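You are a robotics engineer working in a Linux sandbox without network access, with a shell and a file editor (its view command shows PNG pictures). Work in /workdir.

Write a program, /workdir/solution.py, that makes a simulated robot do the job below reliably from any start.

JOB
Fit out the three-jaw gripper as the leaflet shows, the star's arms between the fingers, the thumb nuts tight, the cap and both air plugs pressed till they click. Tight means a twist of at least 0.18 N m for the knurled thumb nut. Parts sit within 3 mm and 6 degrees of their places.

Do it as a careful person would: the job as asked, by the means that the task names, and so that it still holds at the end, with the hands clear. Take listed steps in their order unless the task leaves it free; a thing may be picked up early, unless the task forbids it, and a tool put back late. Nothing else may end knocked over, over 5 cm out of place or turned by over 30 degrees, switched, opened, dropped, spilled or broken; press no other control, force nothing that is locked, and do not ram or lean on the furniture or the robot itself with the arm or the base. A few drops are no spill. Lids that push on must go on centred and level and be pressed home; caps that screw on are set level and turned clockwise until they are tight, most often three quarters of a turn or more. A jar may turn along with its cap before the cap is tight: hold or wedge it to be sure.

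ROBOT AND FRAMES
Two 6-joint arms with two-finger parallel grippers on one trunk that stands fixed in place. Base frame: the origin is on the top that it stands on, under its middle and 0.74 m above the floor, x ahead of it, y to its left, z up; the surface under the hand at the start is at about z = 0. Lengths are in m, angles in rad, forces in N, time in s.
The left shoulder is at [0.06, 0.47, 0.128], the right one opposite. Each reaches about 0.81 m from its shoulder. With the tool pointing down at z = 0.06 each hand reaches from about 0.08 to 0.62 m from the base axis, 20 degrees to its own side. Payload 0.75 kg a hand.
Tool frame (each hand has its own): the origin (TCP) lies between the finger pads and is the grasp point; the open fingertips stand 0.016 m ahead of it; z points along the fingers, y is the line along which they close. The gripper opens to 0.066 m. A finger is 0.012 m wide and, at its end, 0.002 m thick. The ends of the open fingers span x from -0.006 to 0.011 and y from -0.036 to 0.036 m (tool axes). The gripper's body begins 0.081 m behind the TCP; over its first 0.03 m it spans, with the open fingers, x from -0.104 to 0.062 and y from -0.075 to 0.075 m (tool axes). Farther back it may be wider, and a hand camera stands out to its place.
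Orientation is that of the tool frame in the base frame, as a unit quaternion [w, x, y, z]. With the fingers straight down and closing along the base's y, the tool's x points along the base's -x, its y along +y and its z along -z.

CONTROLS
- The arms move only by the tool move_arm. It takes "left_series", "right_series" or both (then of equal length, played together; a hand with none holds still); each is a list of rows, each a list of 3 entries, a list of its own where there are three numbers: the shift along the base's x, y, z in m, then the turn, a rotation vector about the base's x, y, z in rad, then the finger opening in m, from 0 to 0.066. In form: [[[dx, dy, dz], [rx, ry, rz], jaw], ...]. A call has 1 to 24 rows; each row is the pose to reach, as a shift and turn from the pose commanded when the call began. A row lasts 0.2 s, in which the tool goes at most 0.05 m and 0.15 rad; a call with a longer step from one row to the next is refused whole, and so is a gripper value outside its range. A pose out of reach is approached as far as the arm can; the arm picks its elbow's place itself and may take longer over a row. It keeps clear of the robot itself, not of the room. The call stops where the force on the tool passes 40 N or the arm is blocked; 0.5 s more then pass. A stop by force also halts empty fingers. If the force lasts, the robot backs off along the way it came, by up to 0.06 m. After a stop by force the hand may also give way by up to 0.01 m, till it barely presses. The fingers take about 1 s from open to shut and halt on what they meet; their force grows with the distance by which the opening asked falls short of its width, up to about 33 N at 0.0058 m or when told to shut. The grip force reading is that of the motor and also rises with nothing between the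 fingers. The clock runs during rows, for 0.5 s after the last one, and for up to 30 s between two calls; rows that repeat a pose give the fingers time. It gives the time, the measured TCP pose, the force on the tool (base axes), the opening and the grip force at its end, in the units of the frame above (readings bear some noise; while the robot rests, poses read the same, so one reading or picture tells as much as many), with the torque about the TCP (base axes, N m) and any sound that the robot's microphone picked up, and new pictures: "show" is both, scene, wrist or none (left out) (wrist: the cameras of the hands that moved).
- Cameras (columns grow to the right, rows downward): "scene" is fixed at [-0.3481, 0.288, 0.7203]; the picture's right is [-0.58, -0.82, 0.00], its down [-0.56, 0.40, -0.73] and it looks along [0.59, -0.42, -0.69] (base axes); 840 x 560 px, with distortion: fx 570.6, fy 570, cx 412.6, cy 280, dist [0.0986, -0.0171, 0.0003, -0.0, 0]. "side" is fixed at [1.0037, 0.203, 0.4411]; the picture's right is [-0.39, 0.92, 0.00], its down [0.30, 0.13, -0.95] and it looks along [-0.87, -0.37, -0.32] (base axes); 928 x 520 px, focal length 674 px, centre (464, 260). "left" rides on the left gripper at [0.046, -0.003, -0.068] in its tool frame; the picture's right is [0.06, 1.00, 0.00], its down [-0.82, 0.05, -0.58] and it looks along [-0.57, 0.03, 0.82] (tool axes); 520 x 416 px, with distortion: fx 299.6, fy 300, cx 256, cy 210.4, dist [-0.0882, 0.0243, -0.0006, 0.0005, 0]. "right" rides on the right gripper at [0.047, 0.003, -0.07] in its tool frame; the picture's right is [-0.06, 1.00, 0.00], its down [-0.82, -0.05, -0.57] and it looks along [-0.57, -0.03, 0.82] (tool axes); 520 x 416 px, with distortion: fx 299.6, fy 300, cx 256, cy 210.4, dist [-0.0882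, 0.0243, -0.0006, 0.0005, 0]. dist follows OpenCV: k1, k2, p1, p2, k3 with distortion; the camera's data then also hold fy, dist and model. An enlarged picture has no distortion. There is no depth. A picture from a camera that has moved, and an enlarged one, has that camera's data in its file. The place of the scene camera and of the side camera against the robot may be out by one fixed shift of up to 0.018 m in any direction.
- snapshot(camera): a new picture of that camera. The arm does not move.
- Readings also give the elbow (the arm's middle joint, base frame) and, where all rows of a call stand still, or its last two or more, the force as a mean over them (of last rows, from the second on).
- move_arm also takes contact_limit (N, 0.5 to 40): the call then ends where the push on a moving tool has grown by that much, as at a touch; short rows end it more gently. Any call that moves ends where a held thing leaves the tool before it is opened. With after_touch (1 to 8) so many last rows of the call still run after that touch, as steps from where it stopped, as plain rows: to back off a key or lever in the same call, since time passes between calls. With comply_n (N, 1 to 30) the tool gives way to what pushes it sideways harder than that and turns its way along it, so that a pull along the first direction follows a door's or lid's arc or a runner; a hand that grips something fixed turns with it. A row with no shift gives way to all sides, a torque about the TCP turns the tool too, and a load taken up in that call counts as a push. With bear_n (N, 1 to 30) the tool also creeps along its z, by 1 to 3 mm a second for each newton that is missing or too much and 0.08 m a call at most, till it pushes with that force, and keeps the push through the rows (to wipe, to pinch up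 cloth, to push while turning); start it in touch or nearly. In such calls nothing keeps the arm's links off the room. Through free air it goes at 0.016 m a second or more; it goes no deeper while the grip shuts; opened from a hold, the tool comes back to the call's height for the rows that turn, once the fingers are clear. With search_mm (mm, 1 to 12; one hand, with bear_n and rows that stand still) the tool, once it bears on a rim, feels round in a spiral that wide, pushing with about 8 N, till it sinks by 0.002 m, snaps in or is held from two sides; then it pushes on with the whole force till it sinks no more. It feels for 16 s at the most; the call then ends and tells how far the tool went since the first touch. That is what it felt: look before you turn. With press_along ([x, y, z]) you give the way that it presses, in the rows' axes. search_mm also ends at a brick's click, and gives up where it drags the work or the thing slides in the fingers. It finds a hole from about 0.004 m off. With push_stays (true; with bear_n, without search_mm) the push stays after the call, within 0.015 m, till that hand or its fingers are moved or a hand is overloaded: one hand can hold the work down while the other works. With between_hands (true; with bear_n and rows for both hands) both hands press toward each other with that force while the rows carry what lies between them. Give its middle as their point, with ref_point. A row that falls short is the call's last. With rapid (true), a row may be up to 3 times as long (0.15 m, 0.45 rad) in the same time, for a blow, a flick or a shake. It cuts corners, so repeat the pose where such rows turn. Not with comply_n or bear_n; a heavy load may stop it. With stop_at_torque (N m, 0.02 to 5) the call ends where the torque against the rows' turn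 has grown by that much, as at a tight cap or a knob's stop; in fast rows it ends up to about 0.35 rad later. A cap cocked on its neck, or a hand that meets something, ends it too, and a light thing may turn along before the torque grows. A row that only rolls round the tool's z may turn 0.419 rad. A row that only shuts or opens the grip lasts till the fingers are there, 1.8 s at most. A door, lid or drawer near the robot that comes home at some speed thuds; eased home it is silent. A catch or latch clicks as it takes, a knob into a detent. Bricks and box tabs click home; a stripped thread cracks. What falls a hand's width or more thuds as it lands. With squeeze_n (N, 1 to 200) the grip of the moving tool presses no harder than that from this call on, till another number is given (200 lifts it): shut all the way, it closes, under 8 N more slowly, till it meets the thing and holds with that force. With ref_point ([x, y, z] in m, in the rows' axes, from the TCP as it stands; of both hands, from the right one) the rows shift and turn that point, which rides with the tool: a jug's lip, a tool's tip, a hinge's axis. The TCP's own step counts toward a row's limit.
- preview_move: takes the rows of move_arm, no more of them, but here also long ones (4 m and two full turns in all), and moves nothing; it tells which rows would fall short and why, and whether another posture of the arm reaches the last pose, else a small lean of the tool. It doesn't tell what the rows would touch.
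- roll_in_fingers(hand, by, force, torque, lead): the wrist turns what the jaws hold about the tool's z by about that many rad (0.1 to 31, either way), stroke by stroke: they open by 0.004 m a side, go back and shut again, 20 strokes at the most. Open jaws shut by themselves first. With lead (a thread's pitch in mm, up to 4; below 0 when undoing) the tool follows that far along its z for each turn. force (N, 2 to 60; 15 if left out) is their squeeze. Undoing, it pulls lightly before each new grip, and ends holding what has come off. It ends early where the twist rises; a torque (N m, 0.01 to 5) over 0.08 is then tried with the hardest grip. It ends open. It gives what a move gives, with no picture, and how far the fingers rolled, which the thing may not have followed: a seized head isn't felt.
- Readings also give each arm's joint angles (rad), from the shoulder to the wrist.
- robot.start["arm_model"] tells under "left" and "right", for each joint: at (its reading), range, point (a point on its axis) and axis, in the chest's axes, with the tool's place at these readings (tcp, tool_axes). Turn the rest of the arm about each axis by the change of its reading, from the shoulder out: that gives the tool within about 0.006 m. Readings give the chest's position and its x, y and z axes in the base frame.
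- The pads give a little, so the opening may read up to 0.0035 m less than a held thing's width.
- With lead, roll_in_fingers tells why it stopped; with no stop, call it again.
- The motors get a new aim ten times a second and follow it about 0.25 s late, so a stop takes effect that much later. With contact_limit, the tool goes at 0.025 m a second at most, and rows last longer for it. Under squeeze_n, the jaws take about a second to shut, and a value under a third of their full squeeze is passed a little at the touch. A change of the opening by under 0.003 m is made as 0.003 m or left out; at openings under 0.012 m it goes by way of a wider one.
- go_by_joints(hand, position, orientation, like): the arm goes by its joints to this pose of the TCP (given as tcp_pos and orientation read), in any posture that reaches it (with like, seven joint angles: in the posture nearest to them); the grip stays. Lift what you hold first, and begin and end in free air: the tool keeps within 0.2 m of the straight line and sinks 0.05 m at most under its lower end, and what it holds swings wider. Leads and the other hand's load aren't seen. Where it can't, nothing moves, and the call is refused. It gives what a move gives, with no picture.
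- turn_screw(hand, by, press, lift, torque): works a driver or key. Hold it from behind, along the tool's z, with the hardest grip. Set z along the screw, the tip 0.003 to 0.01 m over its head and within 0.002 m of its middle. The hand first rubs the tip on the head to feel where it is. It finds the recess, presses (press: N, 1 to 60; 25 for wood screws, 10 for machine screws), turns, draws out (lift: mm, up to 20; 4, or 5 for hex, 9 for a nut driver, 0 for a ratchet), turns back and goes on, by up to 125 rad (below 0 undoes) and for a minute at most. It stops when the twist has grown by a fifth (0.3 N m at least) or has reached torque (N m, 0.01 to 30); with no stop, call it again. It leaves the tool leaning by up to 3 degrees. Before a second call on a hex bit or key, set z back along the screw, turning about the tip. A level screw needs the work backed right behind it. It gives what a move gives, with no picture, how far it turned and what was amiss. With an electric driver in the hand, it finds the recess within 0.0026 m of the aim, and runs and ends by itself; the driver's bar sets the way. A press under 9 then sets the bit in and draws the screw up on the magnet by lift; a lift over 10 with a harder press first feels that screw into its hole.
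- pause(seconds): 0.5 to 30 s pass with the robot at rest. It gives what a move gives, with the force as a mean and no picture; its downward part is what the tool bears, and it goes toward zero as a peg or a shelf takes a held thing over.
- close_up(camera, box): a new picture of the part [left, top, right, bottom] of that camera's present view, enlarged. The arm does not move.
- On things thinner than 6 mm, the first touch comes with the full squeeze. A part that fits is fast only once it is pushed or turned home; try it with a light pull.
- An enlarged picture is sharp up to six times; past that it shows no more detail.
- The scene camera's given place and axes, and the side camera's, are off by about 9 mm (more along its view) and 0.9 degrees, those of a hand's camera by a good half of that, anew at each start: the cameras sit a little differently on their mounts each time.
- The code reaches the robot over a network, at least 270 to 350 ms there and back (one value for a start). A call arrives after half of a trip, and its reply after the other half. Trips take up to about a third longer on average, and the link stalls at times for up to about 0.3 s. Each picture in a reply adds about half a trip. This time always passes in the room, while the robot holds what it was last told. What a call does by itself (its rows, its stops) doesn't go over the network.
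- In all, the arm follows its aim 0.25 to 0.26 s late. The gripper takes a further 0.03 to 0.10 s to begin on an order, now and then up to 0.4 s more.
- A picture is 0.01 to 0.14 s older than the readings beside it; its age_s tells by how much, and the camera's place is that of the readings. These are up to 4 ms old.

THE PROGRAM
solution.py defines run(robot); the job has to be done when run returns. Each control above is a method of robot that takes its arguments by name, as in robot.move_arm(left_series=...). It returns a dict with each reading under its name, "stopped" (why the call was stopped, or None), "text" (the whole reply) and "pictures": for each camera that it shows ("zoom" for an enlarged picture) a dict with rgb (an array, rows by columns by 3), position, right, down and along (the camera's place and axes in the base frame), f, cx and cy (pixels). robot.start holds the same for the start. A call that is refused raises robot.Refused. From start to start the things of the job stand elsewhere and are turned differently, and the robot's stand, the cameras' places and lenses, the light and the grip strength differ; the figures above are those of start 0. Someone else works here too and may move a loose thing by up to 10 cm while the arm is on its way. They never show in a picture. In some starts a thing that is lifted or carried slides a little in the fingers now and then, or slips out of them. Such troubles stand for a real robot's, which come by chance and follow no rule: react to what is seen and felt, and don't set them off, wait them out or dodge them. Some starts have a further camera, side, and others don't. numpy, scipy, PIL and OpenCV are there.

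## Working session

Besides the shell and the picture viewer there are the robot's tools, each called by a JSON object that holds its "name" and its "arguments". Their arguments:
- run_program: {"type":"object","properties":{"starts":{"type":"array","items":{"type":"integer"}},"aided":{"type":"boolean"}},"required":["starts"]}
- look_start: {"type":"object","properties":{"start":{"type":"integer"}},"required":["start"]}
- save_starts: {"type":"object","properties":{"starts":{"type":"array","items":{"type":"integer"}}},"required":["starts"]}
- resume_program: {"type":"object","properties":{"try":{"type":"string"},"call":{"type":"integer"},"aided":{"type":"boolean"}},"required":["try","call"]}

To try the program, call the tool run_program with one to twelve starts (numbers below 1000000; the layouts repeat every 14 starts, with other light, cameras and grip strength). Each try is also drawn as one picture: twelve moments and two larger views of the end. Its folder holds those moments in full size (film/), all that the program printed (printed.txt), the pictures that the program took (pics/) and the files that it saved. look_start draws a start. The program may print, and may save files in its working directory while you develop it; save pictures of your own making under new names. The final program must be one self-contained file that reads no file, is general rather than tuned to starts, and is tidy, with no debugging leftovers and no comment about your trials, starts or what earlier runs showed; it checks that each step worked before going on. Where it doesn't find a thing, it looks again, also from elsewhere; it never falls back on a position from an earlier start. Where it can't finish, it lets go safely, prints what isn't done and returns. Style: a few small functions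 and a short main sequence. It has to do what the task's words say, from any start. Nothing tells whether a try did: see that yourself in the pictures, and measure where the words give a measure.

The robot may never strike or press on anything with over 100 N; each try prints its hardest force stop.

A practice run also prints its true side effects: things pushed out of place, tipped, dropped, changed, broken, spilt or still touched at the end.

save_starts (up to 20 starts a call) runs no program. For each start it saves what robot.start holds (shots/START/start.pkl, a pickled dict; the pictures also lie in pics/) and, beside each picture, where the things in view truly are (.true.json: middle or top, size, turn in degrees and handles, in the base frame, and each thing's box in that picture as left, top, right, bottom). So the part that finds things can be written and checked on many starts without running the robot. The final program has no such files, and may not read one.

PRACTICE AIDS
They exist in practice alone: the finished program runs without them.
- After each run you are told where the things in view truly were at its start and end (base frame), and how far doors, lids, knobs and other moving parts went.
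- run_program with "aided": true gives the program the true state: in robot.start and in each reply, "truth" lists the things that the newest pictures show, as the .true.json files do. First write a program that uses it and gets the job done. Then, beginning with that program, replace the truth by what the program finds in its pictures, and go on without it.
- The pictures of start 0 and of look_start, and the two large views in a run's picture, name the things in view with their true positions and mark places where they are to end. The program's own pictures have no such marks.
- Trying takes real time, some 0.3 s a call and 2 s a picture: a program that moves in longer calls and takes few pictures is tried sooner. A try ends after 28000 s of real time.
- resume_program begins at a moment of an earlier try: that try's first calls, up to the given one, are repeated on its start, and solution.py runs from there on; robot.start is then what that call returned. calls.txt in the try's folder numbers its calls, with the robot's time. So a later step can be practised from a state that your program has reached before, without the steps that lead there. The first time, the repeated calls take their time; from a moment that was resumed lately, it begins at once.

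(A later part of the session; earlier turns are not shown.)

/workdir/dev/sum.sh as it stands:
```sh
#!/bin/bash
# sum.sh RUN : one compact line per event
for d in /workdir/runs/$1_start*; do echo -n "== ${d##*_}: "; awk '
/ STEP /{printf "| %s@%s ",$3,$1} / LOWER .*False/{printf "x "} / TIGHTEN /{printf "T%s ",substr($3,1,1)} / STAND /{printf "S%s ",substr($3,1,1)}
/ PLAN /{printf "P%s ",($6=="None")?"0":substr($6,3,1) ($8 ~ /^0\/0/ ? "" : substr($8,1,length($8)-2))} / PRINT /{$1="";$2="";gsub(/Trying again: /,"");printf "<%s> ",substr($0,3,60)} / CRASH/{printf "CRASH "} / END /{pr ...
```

{"name": "run_program", "arguments": {"starts": [42,43,44,45,46,47,48,49,50,51,52,53]}}

```text
start 42: the program ran to its end; ended at 1554 s after 848 calls; force stops 0; side effects: none; picture: runs/022_start42/film.png
truly, at the start (base frame, m): green spring middle [0.323, -0.043, 0.009], turned 29.0 degrees; pusher star middle [-0.08, -0.138, 0.006], turned 93.0 degrees; gripper finger middle [0.239, -0.225, 0.015], turned 115.0 degrees; gripper finger middle [0.067, -0.192, 0.015], turned 172.0 degrees; gripper finger middle [0.015, -0.294, 0.015], turned 179.0 degrees; red cap middle [0.405, 0.039, 0.019], turned 114.0 degrees; knurled thumb nut middle [0.332, 0.067, 0.027], turned 114.0 degrees; knurled thumb nut middle [0.382, 0.09, 0.027], turned 114.0 degrees; knurled thumb nut middle [0.432, 0.113, 0.027], turned 114.0 degrees; blue air plug middle [0.095, 0.187, 0.027], turned 136.0 degrees; blue air plug middle [0.129, 0.223, 0.027], turned 136.0 degrees; parts board middle [0.394, 0.065, 0.01], turned 24.0 degrees; plug holder middle [0.112, 0.205, 0.013], turned 46.0 degrees; leaflet middle [-0.122, 0.173, 0.133], turned 44.0 degrees
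truly, at the end (base frame, m): green spring middle [0.16, -0.034, 0.092], turned -11.0 degrees; pusher star middle [0.165, -0.038, 0.107], turned 45.0 degrees; gripper finger middle [0.213, -0.018, 0.106], turned 15.0 degrees; gripper finger middle [0.12, 0.007, 0.106], turned 135.0 degrees; gripper finger middle [0.145, -0.086, 0.106], turned -105.0 degrees; red cap middle [0.159, -0.032, 0.121], turned -180.0 degrees; knurled thumb nut middle [0.141, -0.098, 0.118], turned 84.0 degrees; knurled thumb nut middle [0.11, 0.017, 0.118], turned 3.0 degrees; knurled thumb nut middle [0.226, -0.014, 0.118], turned 23.0 degrees; blue air plug middle [0.199, -0.1, 0.076], turned -151.0 degrees; blue air plug middle [0.227, -0.071, 0.076], turned 164.0 degrees; plug holder middle [0.111, 0.206, 0.013], turned 46.0 degrees; parts board middle [0.392, 0.067, 0.01], turned 25.0 degrees
Trying again: the right arm refused: row 1 steps farther than a row can; nothing moved.

start 43: the program ran to its end; ended at 1642 s after 872 calls; force stops 0; side effects: none; picture: runs/022_start43/film.png
truly, at the start (base frame, m): green spring middle [0.26, 0.273, 0.009], turned 1.0 degrees; pusher star middle [-0.094, -0.088, 0.006], turned 104.0 degrees; gripper finger middle [0.218, -0.185, 0.015], turned 139.0 degrees; gripper finger middle [0.06, -0.207, 0.015], turned -30.0 degrees; gripper finger middle [0.114, -0.306, 0.015], turned 169.0 degrees; red cap middle [0.426, -0.002, 0.019], turned 32.0 degrees; knurled thumb nut middle [0.347, 0.05, 0.027], turned 98.0 degrees; knurled thumb nut middle [0.401, 0.057, 0.027], turned 98.0 degrees; knurled thumb nut middle [0.456, 0.065, 0.027], turned 98.0 degrees; blue air plug middle [0.107, 0.136, 0.027], turned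 163.0 degrees; blue air plug middle [0.122, 0.184, 0.027], turned 163.0 degrees; parts board middle [0.405, 0.03, 0.01], turned 8.0 degrees; plug holder middle [0.115, 0.16, 0.013], turned 73.0 degrees
truly, at the end (base frame, m): green spring middle [0.159, -0.03, 0.092], turned -25.0 degrees; pusher star middle [0.165, -0.038, 0.107], turned 45.0 degrees; gripper finger middle [0.12, 0.007, 0.106], turned 135.0 degrees; gripper finger middle [0.213, -0.018, 0.106], turned 15.0 degrees; gripper finger middle [0.145, -0.086, 0.106], turned -105.0 degrees; red cap middle [0.159, -0.032, 0.121], turned 61.0 degrees; knurled thumb nut middle [0.226, -0.014, 0.118], turned 126.0 degrees; knurled thumb nut middle [0.11, 0.017, 0.118], turned 22.0 degrees; knurled thumb nut middle [0.141, -0.098, 0.118], turned 26.0 degrees; blue air plug middle [0.199, -0.1, 0.076], turned 153.0 degrees; blue air plug middle [0.227, -0.071, 0.076], turned -177.0 degrees; plug holder middle [0.115, 0.161, 0.013], turned 73.0 degrees; parts board middle [0.404, 0.031, 0.01], turned 8.0 degrees
Trying again: the right arm refused: row 1 steps farther than a row can; nothing moved.

start 44: the program ran to its end; ended at 1595 s after 886 calls; force stops 0; side effects: none; picture: runs/022_start44/film.png
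truly, at the start (base frame, m): green spring middle [0.116, -0.118, 0.009], turned 45.0 degrees; pusher star middle [0.059, -0.266, 0.006], turned 95.0 degrees; gripper finger middle [0.221, -0.188, 0.015], turned -163.0 degrees; gripper finger middle [0.29, -0.123, 0.015], turned -175.0 degrees; gripper finger middle [0.231, -0.317, 0.015], turned 172.0 degrees; red cap middle [0.217, 0.206, 0.019], turned 59.0 degrees; knurled thumb nut middle [0.148, 0.161, 0.027], turned 155.0 degrees; knurled thumb nut middle [0.172, 0.211, 0.027], turned 155.0 degrees; knurled thumb nut middle [0.195, 0.26, 0.027], turned 155.0 degrees; blue air plug middle [0.019, 0.179, 0.027], turned 171.0 degrees; blue air plug middle [0.027, 0.229, 0.027], turned 171.0 degrees; parts board middle [0.197, 0.199, 0.01], turned 65.0 degrees; plug holder middle [0.023, 0.204, 0.013], turned 81.0 degrees
truly, at the end (base frame, m): green spring middle [0.136, -0.011, 0.092], turned 60.0 degrees; pusher star middle [0.144, -0.01, 0.107], turned 91.0 degrees; gripper finger middle [0.08, -0.01, 0.106], turned -180.0 degrees; gripper finger middle [0.163, 0.038, 0.106], turned 60.0 degrees; gripper finger middle [0.163, -0.059, 0.106], turned -60.0 degrees; red cap middle [0.135, -0.01, 0.121], turned 33.0 degrees; knurled thumb nut middle [0.169, -0.07, 0.118], turned 115.0 degrees; knurled thumb nut middle [0.17, 0.05, 0.118], turned 103.0 degrees; knurled thumb nut middle [0.066, -0.01, 0.118], turned 159.0 degrees; blue air plug middle [0.211, -0.03, 0.076], turned -98.0 degrees; blue air plug middle [0.211, 0.01, 0.076], turned -99.0 degrees; parts board middle [0.199, 0.2, 0.01], turned 64.0 degrees; plug holder middle [0.026, 0.205, 0.013], turned 82.0 degrees

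start 45: the program ran to its end; ended at 1570 s after 833 calls; force stops 0; side effects: none; picture: runs/022_start45/film.png
truly, at the start (base frame, m): green spring middle [0.071, 0.285, 0.009], turned -165.0 degrees; pusher star middle [0.013, -0.252, 0.006], turned 123.0 degrees; gripper finger middle [0.056, -0.143, 0.015], turned -176.0 degrees; gripper finger middle [0.186, -0.203, 0.015], turned -167.0 degrees; gripper finger middle [0.197, -0.33, 0.015], turned -162.0 degrees; red cap middle [0.299, 0.15, 0.019], turned -171.0 degrees; knurled thumb nut middle [0.256, 0.115, 0.027], turned 174.0 degrees; knurled thumb nut middle [0.262, 0.169, 0.027], turned 174.0 degrees; knurled thumb nut middle [0.268, 0.224, 0.027], turned 174.0 degrees; blue air plug middle [0.166, 0.234, 0.027], turned -157.0 degrees; blue air plug middle [0.147, 0.28, 0.027], turned -157.0 degrees; parts board middle [0.29, 0.166, 0.01], turned 84.0 degrees; plug holder middle [0.157, 0.257, 0.013], turned 113.0 degrees
truly, at the end (base frame, m): green spring middle [0.135, -0.01, 0.092], turned 109.0 degrees; pusher star middle [0.144, -0.01, 0.107], turned 90.0 degrees; gripper finger middle [0.163, -0.058, 0.106], turned -60.0 degrees; gripper finger middle [0.163, 0.038, 0.106], turned 60.0 degrees; gripper finger middle [0.08, -0.01, 0.106], turned 180.0 degrees; red cap middle [0.135, -0.01, 0.121], turned 159.0 degrees; knurled thumb nut middle [0.066, -0.01, 0.118], turned 170.0 degrees; knurled thumb nut middle [0.17, -0.07, 0.118], turned 166.0 degrees; knurled thumb nut middle [0.17, 0.05, 0.118], turned 127.0 degrees; blue air plug middle [0.211, -0.03, 0.076], turned -142.0 degrees; blue air plug middle [0.211, 0.01, 0.076], turned -62.0 degrees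; plug holder middle [0.156, 0.258, 0.013], turned 113.0 degrees; parts board middle [0.289, 0.167, 0.01], turned 83.0 degrees

start 46: the program ran to its end; ended at 1537 s after 838 calls; force stops 0; side effects: none; picture: runs/022_start46/film.png
truly, at the start (base frame, m): green spring middle [0.327, 0.326, 0.013], turned -147.0 degrees; pusher star middle [0.101, -0.13, 0.006], turned 66.0 degrees; gripper finger middle [0.278, -0.057, 0.015], turned -160.0 degrees; gripper finger middle [0.221, -0.121, 0.015], turned 54.0 degrees; gripper finger middle [0.273, -0.265, 0.015], turned -169.0 degrees; red cap middle [0.306, 0.23, 0.019], turned -170.0 degrees; knurled thumb nut middle [0.261, 0.166, 0.027], turned -170.0 degrees; knurled thumb nut middle [0.251, 0.22, 0.027], turned -170.0 degrees; knurled thumb nut middle [0.242, 0.275, 0.027], turned -170.0 degrees; blue air plug middle [0.018, 0.261, 0.027], turned 166.0 degrees; blue air plug middle [0.03, 0.309, 0.027], turned 166.0 degrees; parts board middle [0.279, 0.225, 0.01], turned 100.0 degrees; plug holder middle [0.024, 0.285, 0.013], turned 76.0 degrees
truly, at the end (base frame, m): green spring middle [0.135, 0.04, 0.092], turned 58.0 degrees; pusher star middle [0.144, 0.04, 0.107], turned 91.0 degrees; gripper finger middle [0.163, -0.008, 0.106], turned -60.0 degrees; gripper finger middle [0.163, 0.088, 0.106], turned 60.0 degrees; gripper finger middle [0.079, 0.04, 0.106], turned -180.0 degrees; red cap middle [0.135, 0.04, 0.121], turned 165.0 degrees; knurled thumb nut middle [0.17, -0.02, 0.118], turned 140.0 degrees; knurled thumb nut middle [0.17, 0.1, 0.118], turned 107.0 degrees; knurled thumb nut middle [0.066, 0.04, 0.118], turned 112.0 degrees; blue air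 plug middle [0.211, 0.02, 0.076], turned -44.0 degrees; blue air plug middle [0.211, 0.06, 0.076], turned -90.0 degrees; parts board middle [0.277, 0.225, 0.01], turned 100.0 degrees; plug holder middle [0.023, 0.285, 0.013], turned 76.0 degrees

start 47: the program ran to its end; ended at 1612 s after 837 calls; force stops 0; side effects: none; picture: runs/022_start47/film.png
truly, at the start (base frame, m): green spring middle [0.016, 0.219, 0.009], turned 91.0 degrees; pusher star middle [0.1, -0.196, 0.006], turned 135.0 degrees; gripper finger middle [0.208, -0.084, 0.015], turned 159.0 degrees; gripper finger middle [0.288, -0.175, 0.015], turned 152.0 degrees; gripper finger middle [0.257, -0.293, 0.015], turned -74.0 degrees; red cap middle [0.353, 0.181, 0.019], turned -147.0 degrees; knurled thumb nut middle [0.335, 0.104, 0.027], turned -147.0 degrees; knurled thumb nut middle [0.306, 0.15, 0.027], turned -147.0 degrees; knurled thumb nut middle [0.276, 0.196, 0.027], turned -147.0 degrees; blue air plug middle [0.132, 0.28, 0.027], turned 145.0 degrees; blue air plug middle [0.161, 0.32, 0.027], turned 145.0 degrees; parts board middle [0.329, 0.165, 0.01], turned 123.0 degrees; plug holder middle [0.146, 0.3, 0.013], turned 55.0 degrees
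truly, at the end (base frame, m): green spring middle [0.184, 0.042, 0.092], turned 31.0 degrees; pusher star middle [0.194, 0.04, 0.107], turned 91.0 degrees; gripper finger middle [0.212, -0.008, 0.106], turned -59.0 degrees; gripper finger middle [0.213, 0.088, 0.106], turned 60.0 degrees; gripper finger middle [0.13, 0.04, 0.106], turned 180.0 degrees; red cap middle [0.185, 0.04, 0.121], turned -173.0 degrees; knurled thumb nut middle [0.22, -0.02, 0.118], turned 179.0 degrees; knurled thumb nut middle [0.22, 0.1, 0.118], turned 130.0 degrees; knurled thumb nut middle [0.116, 0.04, 0.118], turned -177.0 degrees; blue air plug middle [0.261, 0.02, 0.076], turned -126.0 degrees; blue air plug middle [0.261, 0.06, 0.076], turned -166.0 degrees; plug holder middle [0.147, 0.302, 0.013], turned 55.0 degrees; parts board middle [0.329, 0.167, 0.01], turned 123.0 degrees
Trying again: the fingers did not close well on the spring.

start 48: the program ran to its end; ended at 2584 s after 1403 calls; force stops 10, the hardest at 45 N; side effects: none; picture: runs/022_start48/film.png
truly, at the start (base frame, m): green spring middle [0.054, 0.13, 0.009], turned 72.0 degrees; pusher star middle [-0.001, -0.152, 0.006], turned 92.0 degrees; gripper finger middle [0.206, -0.155, 0.015], turned -179.0 degrees; gripper finger middle [0.237, -0.209, 0.015], turned -162.0 degrees; gripper finger middle [0.22, -0.312, 0.015], turned 162.0 degrees; red cap middle [0.325, 0.132, 0.019], turned -156.0 degrees; knurled thumb nut middle [0.287, 0.034, 0.027], turned -47.0 degrees; knurled thumb nut middle [0.274, 0.109, 0.027], turned -156.0 degrees; knurled thumb nut middle [0.251, 0.159, 0.027], turned -156.0 degrees; blue air plug middle [0.144, 0.238, 0.027], turned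 173.0 degrees; blue air plug middle [0.151, 0.288, 0.027], turned 173.0 degrees; parts board middle [0.299, 0.121, 0.01], turned 114.0 degrees; plug holder middle [0.147, 0.263, 0.013], turned 83.0 degrees
truly, at the end (base frame, m): pusher star middle [0.144, -0.011, 0.107], turned 89.0 degrees; gripper finger middle [0.08, -0.01, 0.106], turned 179.0 degrees; gripper finger middle [0.163, -0.058, 0.106], turned -60.0 degrees; gripper finger middle [0.163, 0.038, 0.106], turned 62.0 degrees; red cap middle [0.135, -0.01, 0.121], turned 128.0 degrees; knurled thumb nut middle [0.066, -0.01, 0.118], turned -44.0 degrees; knurled thumb nut middle [0.17, 0.05, 0.118], turned 142.0 degrees; knurled thumb nut middle [0.169, -0.07, 0.118], turned 137.0 degrees; blue air plug middle [0.091, 0.13, 0.017], turned 29.0 degrees; blue air plug middle [0.151, 0.288, 0.027], turned 173.0 degrees; plug holder middle [0.147, 0.263, 0.013], turned 83.0 degrees; parts board middle [0.299, 0.123, 0.01], turned 114.0 degrees
Trying again: the fingers met something beside the cap.
Trying again: the fingers met something beside the cap.
Trying again: the left arm stopped in row 1 (left hand): the force on the tool passed its limit at 45 N (the readings are from after the stop); the commanded pose is now the measured one.
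Trying again: the left arm stopped in row 1 (left hand): the force on the tool passed its limit at 40 N (the readings are from after the stop); the commanded pose is now the measured one.
Trying again: the left arm stopped in row 1 (left hand): the force on the tool passed its limit at 40 N (the readings are from after the stop); the commanded pose is now the measured one.
Trying again: the left arm stopped in row 1 (left hand): the force on the tool passed its limit at 43 N (the readings are from after the stop); the commanded pose is now the measured one.
Trying again: the left arm stopped in row 1 (left hand): the force on the tool passed its limit at 40 N (the readings are from after the stop); the commanded pose is now the measured one.
Trying again: the left arm stopped in row 1 (left hand): the force on the tool passed its limit at 42 N (the readings are from after the stop); the commanded pose is now the measured one.
Trying again: the left arm stopped in row 1 (left hand): the force on the tool passed its limit at 40 N (the readings are from after the stop); the commanded pose is now the measured one.
Trying again: the left arm stopped in row 1 (left hand): the force on the tool passed its limit at 40 N (the readings are from after the stop); the commanded pose is now the measured one.
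Trying again: the left arm stopped in row 1 (left hand): the force on the tool passed its limit at 40 N (the readings are from after the stop); the commanded pose is now the measured one.
Stopped: the plug could not be fitted. Not fitted: plug, plug.

start 49: the program ran to its end; ended at 1390 s after 722 calls; force stops 0; side effects: none; picture: runs/022_start49/film.png
truly, at the start (base frame, m): green spring middle [0.341, 0.294, 0.009], turned 7.0 degrees; pusher star middle [0.011, -0.196, 0.006], turned 101.0 degrees; gripper finger middle [0.188, -0.199, 0.015], turned 180.0 degrees; gripper finger middle [0.19, -0.156, 0.015], turned -177.0 degrees; gripper finger middle [0.284, -0.316, 0.015], turned -160.0 degrees; red cap middle [0.317, 0.206, 0.019], turned -170.0 degrees; knurled thumb nut middle [0.272, 0.142, 0.027], turned -170.0 degrees; knurled thumb nut middle [0.265, 0.185, 0.027], turned 53.0 degrees; knurled thumb nut middle [0.252, 0.25, 0.027], turned -170.0 degrees; blue air plug middle [0.145, 0.157, 0.027], turned -170.0 degrees; blue air plug middle [0.136, 0.206, 0.027], turned -170.0 degrees; parts board middle [0.29, 0.201, 0.01], turned 100.0 degrees; plug holder middle [0.141, 0.181, 0.013], turned 100.0 degrees
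truly, at the end (base frame, m): green spring middle [0.135, -0.008, 0.092], turned -106.0 degrees; pusher star middle [0.144, -0.01, 0.107], turned 90.0 degrees; gripper finger middle [0.079, -0.01, 0.106], turned 180.0 degrees; gripper finger middle [0.163, -0.058, 0.106], turned -60.0 degrees; gripper finger middle [0.163, 0.038, 0.106], turned 60.0 degrees; red cap middle [0.135, -0.01, 0.121], turned 160.0 degrees; knurled thumb nut middle [0.169, -0.07, 0.118], turned 127.0 degrees; knurled thumb nut middle [0.066, -0.01, 0.118], turned 68.0 degrees; knurled thumb nut middle [0.17, 0.05, 0.118], turned 121.0 degrees; blue air plug middle [0.211, 0.01, 0.076], turned -125.0 degrees; blue air plug middle [0.211, -0.03, 0.076], turned -98.0 degrees; parts board middle [0.289, 0.202, 0.01], turned 100.0 degrees; plug holder middle [0.14, 0.182, 0.013], turned 100.0 degrees

start 50: the program ran to its end; ended at 1598 s after 945 calls; force stops 0; side effects: none; picture: runs/022_start50/film.png
truly, at the start (base frame, m): green spring middle [0.061, -0.117, 0.009], turned 140.0 degrees; pusher star middle [0.032, -0.212, 0.006], turned 126.0 degrees; gripper finger middle [0.252, -0.138, 0.015], turned -35.0 degrees; gripper finger middle [0.233, -0.238, 0.015], turned -144.0 degrees; gripper finger middle [0.183, -0.336, 0.015], turned -129.0 degrees; red cap middle [0.296, 0.163, 0.019], turned 159.0 degrees; knurled thumb nut middle [0.224, 0.131, 0.027], turned 159.0 degrees; knurled thumb nut middle [0.244, 0.183, 0.027], turned 159.0 degrees; knurled thumb nut middle [0.263, 0.234, 0.027], turned 159.0 degrees; blue air plug middle [0.085, 0.126, 0.027], turned 151.0 degrees; blue air plug middle [0.109, 0.17, 0.027], turned 151.0 degrees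; parts board middle [0.27, 0.173, 0.01], turned 69.0 degrees; plug holder middle [0.097, 0.148, 0.013], turned 61.0 degrees
truly, at the end (base frame, m): green spring middle [0.136, -0.009, 0.092], turned 139.0 degrees; pusher star middle [0.144, -0.01, 0.107], turned 90.0 degrees; gripper finger middle [0.163, 0.038, 0.106], turned 60.0 degrees; gripper finger middle [0.079, -0.01, 0.106], turned -180.0 degrees; gripper finger middle [0.163, -0.059, 0.106], turned -60.0 degrees; red cap middle [0.135, -0.01, 0.121], turned 128.0 degrees; knurled thumb nut middle [0.169, -0.07, 0.118], turned 108.0 degrees; knurled thumb nut middle [0.17, 0.05, 0.118], turned 100.0 degrees; knurled thumb nut middle [0.066, -0.01, 0.118], turned 149.0 degrees; blue air plug middle [0.211, 0.01, 0.076], turned -119.0 degrees; blue air plug middle [0.211, -0.03, 0.076], turned -116.0 degrees; parts board middle [0.267, 0.174, 0.01], turned 69.0 degrees; plug holder middle [0.097, 0.148, 0.013], turned 61.0 degrees

start 51: the program ran to its end; ended at 1521 s after 813 calls; force stops 0; side effects: none; picture: runs/022_start51/film.png
truly, at the start (base frame, m): green spring middle [0.004, 0.124, 0.009], turned -96.0 degrees; pusher star middle [0.112, -0.282, 0.006], turned -13.0 degrees; gripper finger middle [0.278, -0.108, 0.015], turned -150.0 degrees; gripper finger middle [0.231, -0.246, 0.015], turned -148.0 degrees; gripper finger middle [0.263, -0.176, 0.015], turned 160.0 degrees; red cap middle [0.285, 0.174, 0.019], turned -153.0 degrees; knurled thumb nut middle [0.261, 0.1, 0.027], turned -153.0 degrees; knurled thumb nut middle [0.235, 0.149, 0.027], turned -153.0 degrees; knurled thumb nut middle [0.193, 0.207, 0.027], turned -39.0 degrees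; blue air plug middle [0.035, 0.182, 0.027], turned -174.0 degrees; blue air plug middle [0.03, 0.231, 0.027], turned -174.0 degrees; parts board middle [0.26, 0.161, 0.01], turned 117.0 degrees; plug holder middle [0.032, 0.206, 0.013], turned 96.0 degrees
truly, at the end (base frame, m): green spring middle [0.134, -0.01, 0.092], turned 173.0 degrees; pusher star middle [0.13, -0.017, 0.107], turned -30.0 degrees; gripper finger middle [0.163, -0.058, 0.106], turned -60.0 degrees; gripper finger middle [0.08, -0.01, 0.106], turned -180.0 degrees; gripper finger middle [0.163, 0.038, 0.106], turned 60.0 degrees; red cap middle [0.135, -0.01, 0.121], turned 178.0 degrees; knurled thumb nut middle [0.169, -0.07, 0.118], turned 163.0 degrees; knurled thumb nut middle [0.066, -0.01, 0.118], turned -173.0 degrees; knurled thumb nut middle [0.17, 0.05, 0.118], turned -97.0 degrees; blue air plug middle [0.211, 0.01, 0.076], turned -84.0 degrees; blue air plug middle [0.211, -0.03, 0.076], turned -109.0 degrees; parts board middle [0.261, 0.161, 0.01], turned 117.0 degrees; plug holder middle [0.033, 0.207, 0.013], turned 96.0 degrees
Trying again: the spring is no longer there.

start 52: the program ran to its end; ended at 1583 s after 884 calls; force stops 0; side effects: none; picture: runs/022_start52/film.png
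truly, at the start (base frame, m): green spring middle [-0.003, 0.105, 0.009], turned -102.0 degrees; pusher star middle [0.014, -0.301, 0.006], turned -24.0 degrees; gripper finger middle [0.21, -0.186, 0.015], turned -155.0 degrees; gripper finger middle [0.158, -0.276, 0.015], turned -180.0 degrees; gripper finger middle [0.247, -0.359, 0.015], turned -132.0 degrees; red cap middle [0.204, 0.129, 0.019], turned -176.0 degrees; knurled thumb nut middle [0.152, 0.071, 0.027], turned -176.0 degrees; knurled thumb nut middle [0.13, 0.131, 0.027], turned 160.0 degrees; knurled thumb nut middle [0.145, 0.18, 0.027], turned -176.0 degrees; blue air plug middle [0.067, 0.132, 0.027], turned 171.0 degrees; blue air plug middle [0.074, 0.181, 0.027], turned 171.0 degrees; parts board middle [0.176, 0.127, 0.01], turned 94.0 degrees; plug holder middle [0.07, 0.157, 0.013], turned 81.0 degrees
truly, at the end (base frame, m): green spring middle [0.134, -0.06, 0.092], turned -56.0 degrees; pusher star middle [0.131, -0.068, 0.107], turned -29.0 degrees; gripper finger middle [0.163, -0.109, 0.106], turned -60.0 degrees; gripper finger middle [0.163, -0.012, 0.106], turned 60.0 degrees; gripper finger middle [0.079, -0.06, 0.106], turned -180.0 degrees; red cap middle [0.135, -0.06, 0.121], turned -94.0 degrees; knurled thumb nut middle [0.066, -0.06, 0.118], turned 179.0 degrees; knurled thumb nut middle [0.169, -0.12, 0.118], turned 125.0 degrees; knurled thumb nut middle [0.17, 0.0, 0.118], turned 132.0 degrees; blue air plug middle [0.211, -0.04, 0.076], turned -99.0 degrees; blue air plug middle [0.211, -0.08, 0.076], turned -155.0 degrees; parts board middle [0.176, 0.127, 0.01], turned 94.0 degrees; plug holder middle [0.071, 0.159, 0.013], turned 81.0 degrees

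start 53: the program ran to its end; ended at 1455 s after 768 calls; force stops 0; side effects: none; picture: runs/022_start53/film.png
truly, at the start (base frame, m): green spring middle [0.219, 0.246, 0.021], turned -16.0 degrees; pusher star middle [0.026, -0.221, 0.006], turned 108.0 degrees; gripper finger middle [0.251, -0.156, 0.015], turned 161.0 degrees; gripper finger middle [0.297, -0.221, 0.015], turned -152.0 degrees; gripper finger middle [0.213, -0.302, 0.015], turned -179.0 degrees; red cap middle [0.21, 0.196, 0.019], turned -170.0 degrees; knurled thumb nut middle [0.165, 0.132, 0.027], turned -170.0 degrees; knurled thumb nut middle [0.155, 0.186, 0.027], turned -170.0 degrees; knurled thumb nut middle [0.145, 0.24, 0.027], turned -170.0 degrees; blue air plug middle [0.005, 0.163, 0.027], turned -178.0 degrees; blue air plug middle [0.004, 0.213, 0.027], turned -178.0 degrees; parts board middle [0.183, 0.191, 0.01], turned 100.0 degrees; plug holder middle [0.004, 0.188, 0.013], turned 92.0 degrees
truly, at the end (base frame, m): green spring middle [0.135, -0.009, 0.092], turned -62.0 degrees; pusher star middle [0.144, -0.01, 0.107], turned 91.0 degrees; gripper finger middle [0.163, 0.038, 0.106], turned 60.0 degrees; gripper finger middle [0.079, -0.01, 0.106], turned -180.0 degrees; gripper finger middle [0.163, -0.058, 0.106], turned -60.0 degrees; red cap middle [0.135, -0.01, 0.121], turned 177.0 degrees; knurled thumb nut middle [0.169, -0.07, 0.118], turned 156.0 degrees; knurled thumb nut middle [0.17, 0.05, 0.118], turned 86.0 degrees; knurled thumb nut middle [0.066, -0.01, 0.118], turned -157.0 degrees; blue air plug middle [0.211, 0.01, 0.076], turned -88.0 degrees; blue air plug middle [0.211, -0.03, 0.076], turned -109.0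 degrees; parts board middle [0.182, 0.19, 0.01], turned 100.0 degrees; plug holder middle [0.004, 0.188, 0.013], turned 92.0 degrees
Trying again: the fingers did not close well on the finger.
```

```bash
cd /workdir; cp -r dev/src dev/src_v5; dev/sum.sh 022 | cut -c1-900; cat tmp/o2.txt | tail -2; cat dev/show.sh; grep -v '   \. ' runs/022_start48/out.txt | grep -v "RECOG.*None" | grep -v " at (" | cut -c1-170 | sed -n 1,75p
```

```text
== start42: | spring@35 P0 P0 Pl7/20 Pr | star@125 Pr10/10 | cap@170 Pl10/10 | finger@213 Pr | finger@252 Pr | finger@295 Pr | nut@335 Pl10/10 Sr T0 | nut@463 Pl Sl T0 T0 T0 T0 | nut@629 Pr10/10 <the right arm refused: row 1 steps farther than a row can; n> Pr10/10 Sr T0 | plug@749 Pl10/10 | plug@794 Pl10/10 END 847 2297
== start43: | spring@35 Pl | star@103 Pr10/10 <the right arm refused: row 1 steps farther than a row can; n> Pr10/10 | cap@175 Pr10/10 | finger@240 Pr | finger@279 Pr10/10 x | finger@345 Pr | nut@382 Pl10/10 Sr T0 | nut@514 Pl10/10 Sl T0 | nut@630 Pl20/20 Sr T0 T0 T0 T0 | plug@777 Pl10/10 | plug@821 Pl10/10 END 871 2434
== start44: | spring@36 Pr10/10 | star@106 Pr | cap@140 Pl | finger@182 Pr10/10 | finger@227 Pr | finger@265 Pr | nut@300 Pl Sl T0 T0 T0 T0 | nut@456 Pl x Sr T0 T0 T0 | nut@646 Pl10/10 Sr T0 | plug@755 Pl x | plug@836 Pl END 886 2303
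== start45: | spring@35 Pl | star@104 Pr | cap@142 Pl | finger@175 Pr10/10 | finger@219 Pr | finger@253 Pr P0 P0 P0 P0 P0 Pr5/15 Pr | nut@295 Pl Sl T0 T0 T0 | nut@428 Pl Sr T0 T0 T0 | nut@590 Pl10/10 Sr T0 T0 T0 | plug@741 Pl10/10 | plug@785 Pl12/0 END 833 2265
== start46: | spring@33 Pl18/20 | star@99 Pr | cap@145 Pl | finger@177 Pr10/10 | finger@227 Pr | finger@269 Pr | nut@305 Pl Sl T0 T0 T0 T0 T0 | nut@468 Pl Sl T0 | nut@605 Pl10/10 Sr T0 T0 T0 T0 | plug@748 Pl | plug@791 Pl END 838 2198
== start47: | spring@33 Pl <the fingers did not close well on the spring.> Pl | star@133 Pr | cap@169 Pl | finger@200 Pr10/10 | finger@241 Pr | finger@278 Pr20/20 | nut@316 Pl Sl T0 T0 T0 T0 | nut@478 Pl Sl T0 T0 T0 T0 | nut@641 Pl10/10 Sr T0 | plug@750 Pl | plug@796 Pl END 837 2257
== start48: | spring@35 Pl | star@104 Pr10/10 | cap@159 Pl <the fingers met something beside the cap.> Pl <the fingers met something beside the cap.> Pl | finger@236 Pr10/10 | finger@278 Pr10/10 | finger@317 Pr | nut@352 Pl Sl T0 | nut@459 Pl Sr T0 T0 T0 T0 T0 T0 T0 | nut@683 Pl10/10 Sr T0 T0 T0 T0 T0 T0 T0 | plug@863 Pl x <the left arm stopped in row 1 (left hand): the force on the > Pl10/10 <the left arm stopped in row 1 (left hand): the force on the > Pl10/10 <the left arm stopped in row 1 (left hand): the force on the > Pl10/10 <the left arm stopped in row 1 (left hand): the force on the > Pl10/10 <the left arm stopped in row 1 (left hand): the force on the > Pl10/10 <the left arm stopped in row 1 (left hand): the force on the > Pl10/10 <the left arm stopped in row 1 (left hand): the force on the > Pl10/10 <the left arm stopped in row 1 (left hand): the force on the > Pl10/10 <the le
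== start49: | spring@34 Pl | star@102 Pr | cap@139 Pl | finger@171 Pr | finger@211 Pr10/10 | finger@246 Pr | nut@286 Pl Sl T0 | nut@387 Pl Sr T0 | nut@524 Pl10/10 Sr T0 | plug@627 Pl | plug@679 Pl END 722 2026
== start50: | spring@35 Pr10/10 | star@107 Pr | cap@147 Pl | finger@182 Pr10/10 | finger@219 Pr x x | finger@307 Pr | nut@342 Pl Sl T0 T0 T0 | nut@475 Pl Sr T0 | nut@618 Pl10/10 Sr T0 T0 T0 T0 T0 T0 T0 T0 | plug@816 Pl x | plug@901 Pl END 945 2408
== start51: | spring@35 Pl10/10 Pl <the spring is no longer there.> Pl | star@141 Pr | cap@190 Pl | finger@230 Pr10/10 | finger@287 Pr | finger@323 Pr | nut@358 Pl Sl T0 | nut@463 Pl Sr T0 | nut@603 Pl10/10 Sr T0 | plug@707 Pl | plug@764 Pl END 813 2298
== start52: | spring@37 Pl10/10 | star@107 Pr10/10 | cap@153 Pl | finger@197 Pr | finger@236 Pr | finger@272 Pr20/20 | nut@306 Pl Sr T0 | nut@428 Pr Sr T0 T0 T0 | nut@585 Pr20/20 Sr T0 T0 T0 | plug@727 Pl10/10 x | plug@797 Pl x END 884 2272
== start53: | spring@35 Pl | star@106 Pr | cap@142 Pl | finger@177 Pr10/10 | finger@218 Pr | finger@252 Pr <the fingers did not close well on the finger.> Pr | nut@307 Pl Sl T0 | nut@408 Pl Sr T0 | nut@556 Pl10/10 Sr T0 | plug@674 Pl10/10 | plug@725 Pl END 768 2073
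/workdir/runs/021_start38 816
/workdir/runs/021_start39 884
#!/bin/bash
# compact log: merges 'at' lines into preceding move
awk '/^[0-9]+ at /{sub(/^[0-9]+ at/,"");printf " @%s",$0;next}{printf "\n%s",$0}END{print ""}' $1 | sed -E 's/ +/ /g; s/\[ /[/g; s/ \]/]/g; s/ tilt / /; s/ move / /' | cut -c1-${2:-190}
35 STEP spring [ 0.  0. 82.] wall 162 cpu 15
38 RECOG spring [-79. 127.  18.] [-80.7 141.7  -1.4] lean 0 yaw 0 [0.45, 0.44, 0.56, 0.59, 0.28, 0.3, 0.31, 0.46, 0.44, 0.45, 0.32, 0.52, 0.54] 
39 RECOG finger [  86. -302.   18.] [  73.7 -296.8    0. ] lean 0 yaw 162 [0.84, 0.84, 0.22, 0.84, 0.84, 0.41, 0.7, 0.33, 0.21, 0.29, 0.43, 0.2] 
40 RECOG finger [ 102. -200.   18.] [  90.5 -201.2    0. ] lean 0 yaw -162 [0.7, 0.27, 0.7, 0.75, 0.49, 0.75, 0.45, 0.17, 0.32, 0.46, 0.5, 0.33] 
44 RECOG nut [165.  66.  18.] [151.2  44.8  15.5] lean 0 yaw 0 [0.6, 0.61, 0.59, 0.59, 0.1, 0.31, 0.15, 0.15, 0.34, 0.16, 0.18, 0.04, 0.21] 
45 SCAN ['spring', 'finger', 'finger', 'nut']
48 RECOG finger [  72. -150.   18.] [  58.4 -144.6    0. ] lean 0 yaw -179 [0.74, 0.74, 0.74, 0.74, 0.74, 0.74, 0.32, 0.32, 0.15, 0.36, 0.24, 0.28] 
49 RECOG nut [137. 135.  18.] [137.9 118.2  15. ] lean 0 yaw 14 [0.56, 0.58, 0.56, 0.58, 0.3, 0.15, 0.28, 0.23, 0.14, 0.32, 0.12, 0.04, 0.19] 
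49 SCAN ['spring', 'finger', 'finger', 'nut', 'finger', 'nut']
51 SCAN ['spring', 'finger', 'finger', 'nut', 'finger', 'nut']
55 RECOG plug [ 17. 297.  18.] [ 13.5 296.9   8.9] lean 0 yaw 10 [0.54, 0.55, 0.66, 0.63, 0.43, 0.44, 0.05, 0.44, 0.43, 0.06, 0.85, 0.85, 0.84] 
56 RECOG plug [ 10. 244.  18.] [  7.3 248.2   8.6] lean 0 yaw 10 [0.6, 0.59, 0.6, 0.58, 0.5, 0.52, 0.09, 0.5, 0.51, 0.07, 0.84, 0.85, 0.85] 
57 SCAN ['spring', 'finger', 'finger', 'nut', 'finger', 'nut', 'plug', 'plug']
60 RECOG cap [186. 145.  18.] [188.5 142.1   5.8] lean 0 yaw 0 [0.66, 0.66, 0.66, 0.66, 0.62, 0.62, 0.28, 0.62, 0.62, 0.49, 0.3, 0.24, 0.19] 
61 RECOG nut [117. 162.  18.] [112.2 172.5  11.2] lean 0 yaw 10 [0.64, 0.6, 0.64, 0.61, 0.13, 0.07, 0.12, 0.33, 0.05, 0.19, 0.2, 0.21, 0.22] 
61 SCAN ['spring', 'finger', 'finger', 'nut', 'finger', 'nut', 'plug', 'plug', 'cap', 'nut']
63 SCAN ['spring', 'finger', 'finger', 'nut', 'finger', 'nut', 'plug', 'plug', 'cap', 'nut']
65 PLAN spring cpu 3 ('left', 'tilt 0/0', 'from', '[-80.7 141.7  -1.4] lean 0 yaw -90', 'to', '[ 0.   0.  82.4] lean 0 yaw -90')
68 RECOG spring [-79. 142.   8.] [-84.6 139.8   2.4] lean 0 yaw -90 [0.54, 0.53, 0.28, 0.38, 0.25, 0.25, 0.21, 0.21, 0.23, 0.21, 0.37, 0.43, 0.34, 0.55, 0.41] (array([-3.
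74 inspect 0.41 [ 2.6  0.  22.1] [-0.8 -1.8  1.1] [-0.5 -2.1  0. ]
78 inspect 0.4 [ 2.5 -0.1 21.8] [-0.1 -0.1 -0.3] [ 0.2 -1.4  0. ]
79 trim [0.62] [ 1.6  0.9 -1. ] [-0.1 -0.1  0.2]
80 at [ 1.   0.4 54.8] [-1.   0.1  0. ]
81 at [-0.4  1.8 48.7] [0.1 0.1 0.1]
82 at [-0.6  1.8 45.6] [0.5 0.1 0.2]
83 at [ 0.6 -1.3 45.4] [-0.2 -0.1  0. ]
84 at [-0.4 -1.4 44.9] [-0.2 -0.1  0. ]
85 at [-0.4 -0.8 43.3] [-0.  -0.1  0. ]
86 at [-0.2 -0.5 42.4] [ 0.  -0.2  0. ]
87 at [-0.6 -0.  37.6] [ 0.1  0.1 -0. ]
88 at [-0.7 -0.1 35.1] [-0.1 -0.  -0.1]
89 at [-0.7 -0.1 32.3] [-0.1 -0.  -0.1]
90 at [-0.9  0.6 28.2] [-0.   0.1 -0.1]
91 at [-0.9  1.  28.1] [ 0.1  0.2 -0.1]
92 at [-0.2 -0.8 25.7] [-0.2  0.1 -0.1]
93 at [-0.2 -0.6 22.4] [-0.2  0.1 -0.2]
94 at [ 0.8 -0.4 18.6] [-0.1 -0.2  0.2]
95 at [ 0.4 -0.6 16. ] [-0.1 -0.1  0.2]
96 at [-0.1  0.5 11.7] [ 0.  -0.   0.2]
97 at [ 0.  -0.4  9.4] [-0.1 -0.1  0.2]
98 at [-0.   0.4  5.1] [0.  0.  0.1]
99 at [-0.1  0.1  2.4] [-0.1 -0.1  0.1]
100 at [-0.4 -0.3  0.7] [-0.   0.1 -0.3]
100 LOWER spring True
104 SIGHT spring 0.43 0.54 [0.3 1.3 0.6] [-2.9 -1.1  0. ]
104 STEP star [  0.   0. 100.] wall 516 cpu 60
107 SCAN ['finger', 'finger', 'nut', 'finger', 'nut', 'plug', 'plug', 'cap', 'nut']
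109 SCAN ['finger', 'finger', 'nut', 'finger', 'nut', 'plug', 'plug', 'cap', 'nut']
111 SCAN ['finger', 'finger', 'nut', 'finger', 'nut', 'plug', 'plug', 'cap', 'nut']
114 SCAN ['finger', 'finger', 'nut', 'finger', 'nut', 'plug', 'plug', 'cap', 'nut']
116 SCAN ['finger', 'finger', 'nut', 'finger', 'nut', 'plug', 'plug', 'cap', 'nut']
118 SCAN ['finger', 'finger', 'nut', 'finger', 'nut', 'plug', 'plug', 'cap', 'nut']
120 SCAN ['finger', 'finger', 'nut', 'finger', 'nut', 'plug', 'plug', 'cap', 'nut']
123 RECOG star [-144. -146.   18.] [-144.7 -142.6    0. ] lean 0 yaw 122 [0.53, 0.53, 0.54, 0.68, 0.68, 0.51] 
123 SCAN ['finger', 'finger', 'nut', 'finger', 'nut', 'plug', 'plug', 'cap', 'nut', 'star']
125 PLAN star cpu 1 ('right', 'tilt 10/10', 'from', '[-144.7 -142.6    0. ] lean 0 yaw 122', 'to', '[  0.    0.  100.4] lean 0 yaw 120')
128 RECOG star [-145. -142.    6.] [-143.4 -142.2    0. ] lean 0 yaw 122 [0.57, 0.57, 0.58, 0.67, 0.67, 0.68, 0.58, 0.68] (array([1.3, 0.5, 0. ]), array([-0.,  0.,  0.]))
134 inspect 0.57 [30.5 -0.2 16.9] [0.4 0.5 2.1] [-2.2  0.6 -0.9]
138 inspect 0.58 [30.5 -0.  16.8] [ 0.   0.1 -0.1] [0.1 0.1 0.2]
139 trim [0.54] [-1.6  0.3 -0.4] [0.2 0.2 0.1]
140 at [-1.4  0.3 31. ] [-0.4  0.1 -0.1]
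141 at [-0.7 -0.2 28.4] [-0.4 -0.1 -0.1]
142 at [-0.5  0.1 25.9] [-0.1  0.1  0.4]
143 at [ 0.5 -0.  21.8] [0.2 0.1 0.3]
144 at [ 0.6 -0.6 20.3] [-0.  -0.1 -0.2]
145 at [ 0.   0.2 19.4] [ 0.2 -0.1 -0.3]
146 at [-0.6  0.5 18.3] [ 0.5 -0.1  0.3]
147 at [-0.7  0.2 17.2] [0.3 0.  0. ]
148 at [-0.6 -0.  15.4] [ 0.4 -0.   0. ]
149 at [-0.5 -0.3 13.8] [ 0.4 -0.   0. ]
150 at [-0.2  0.2 13.7] [ 0.6 -0.  -0. ]
151 at [ 0.1  0.  10.7] [ 0.3 -0.1  0. ]
152 at [-0.2  0.4  9. ] [ 0.3 -0.1  0. ]
153 at [-0.3 -0.1  3.3] [-0.1 -0.1 -0.1]
154 at [-0.2  0.4 -0.1] [-0.2  0.1 -0.1]
```

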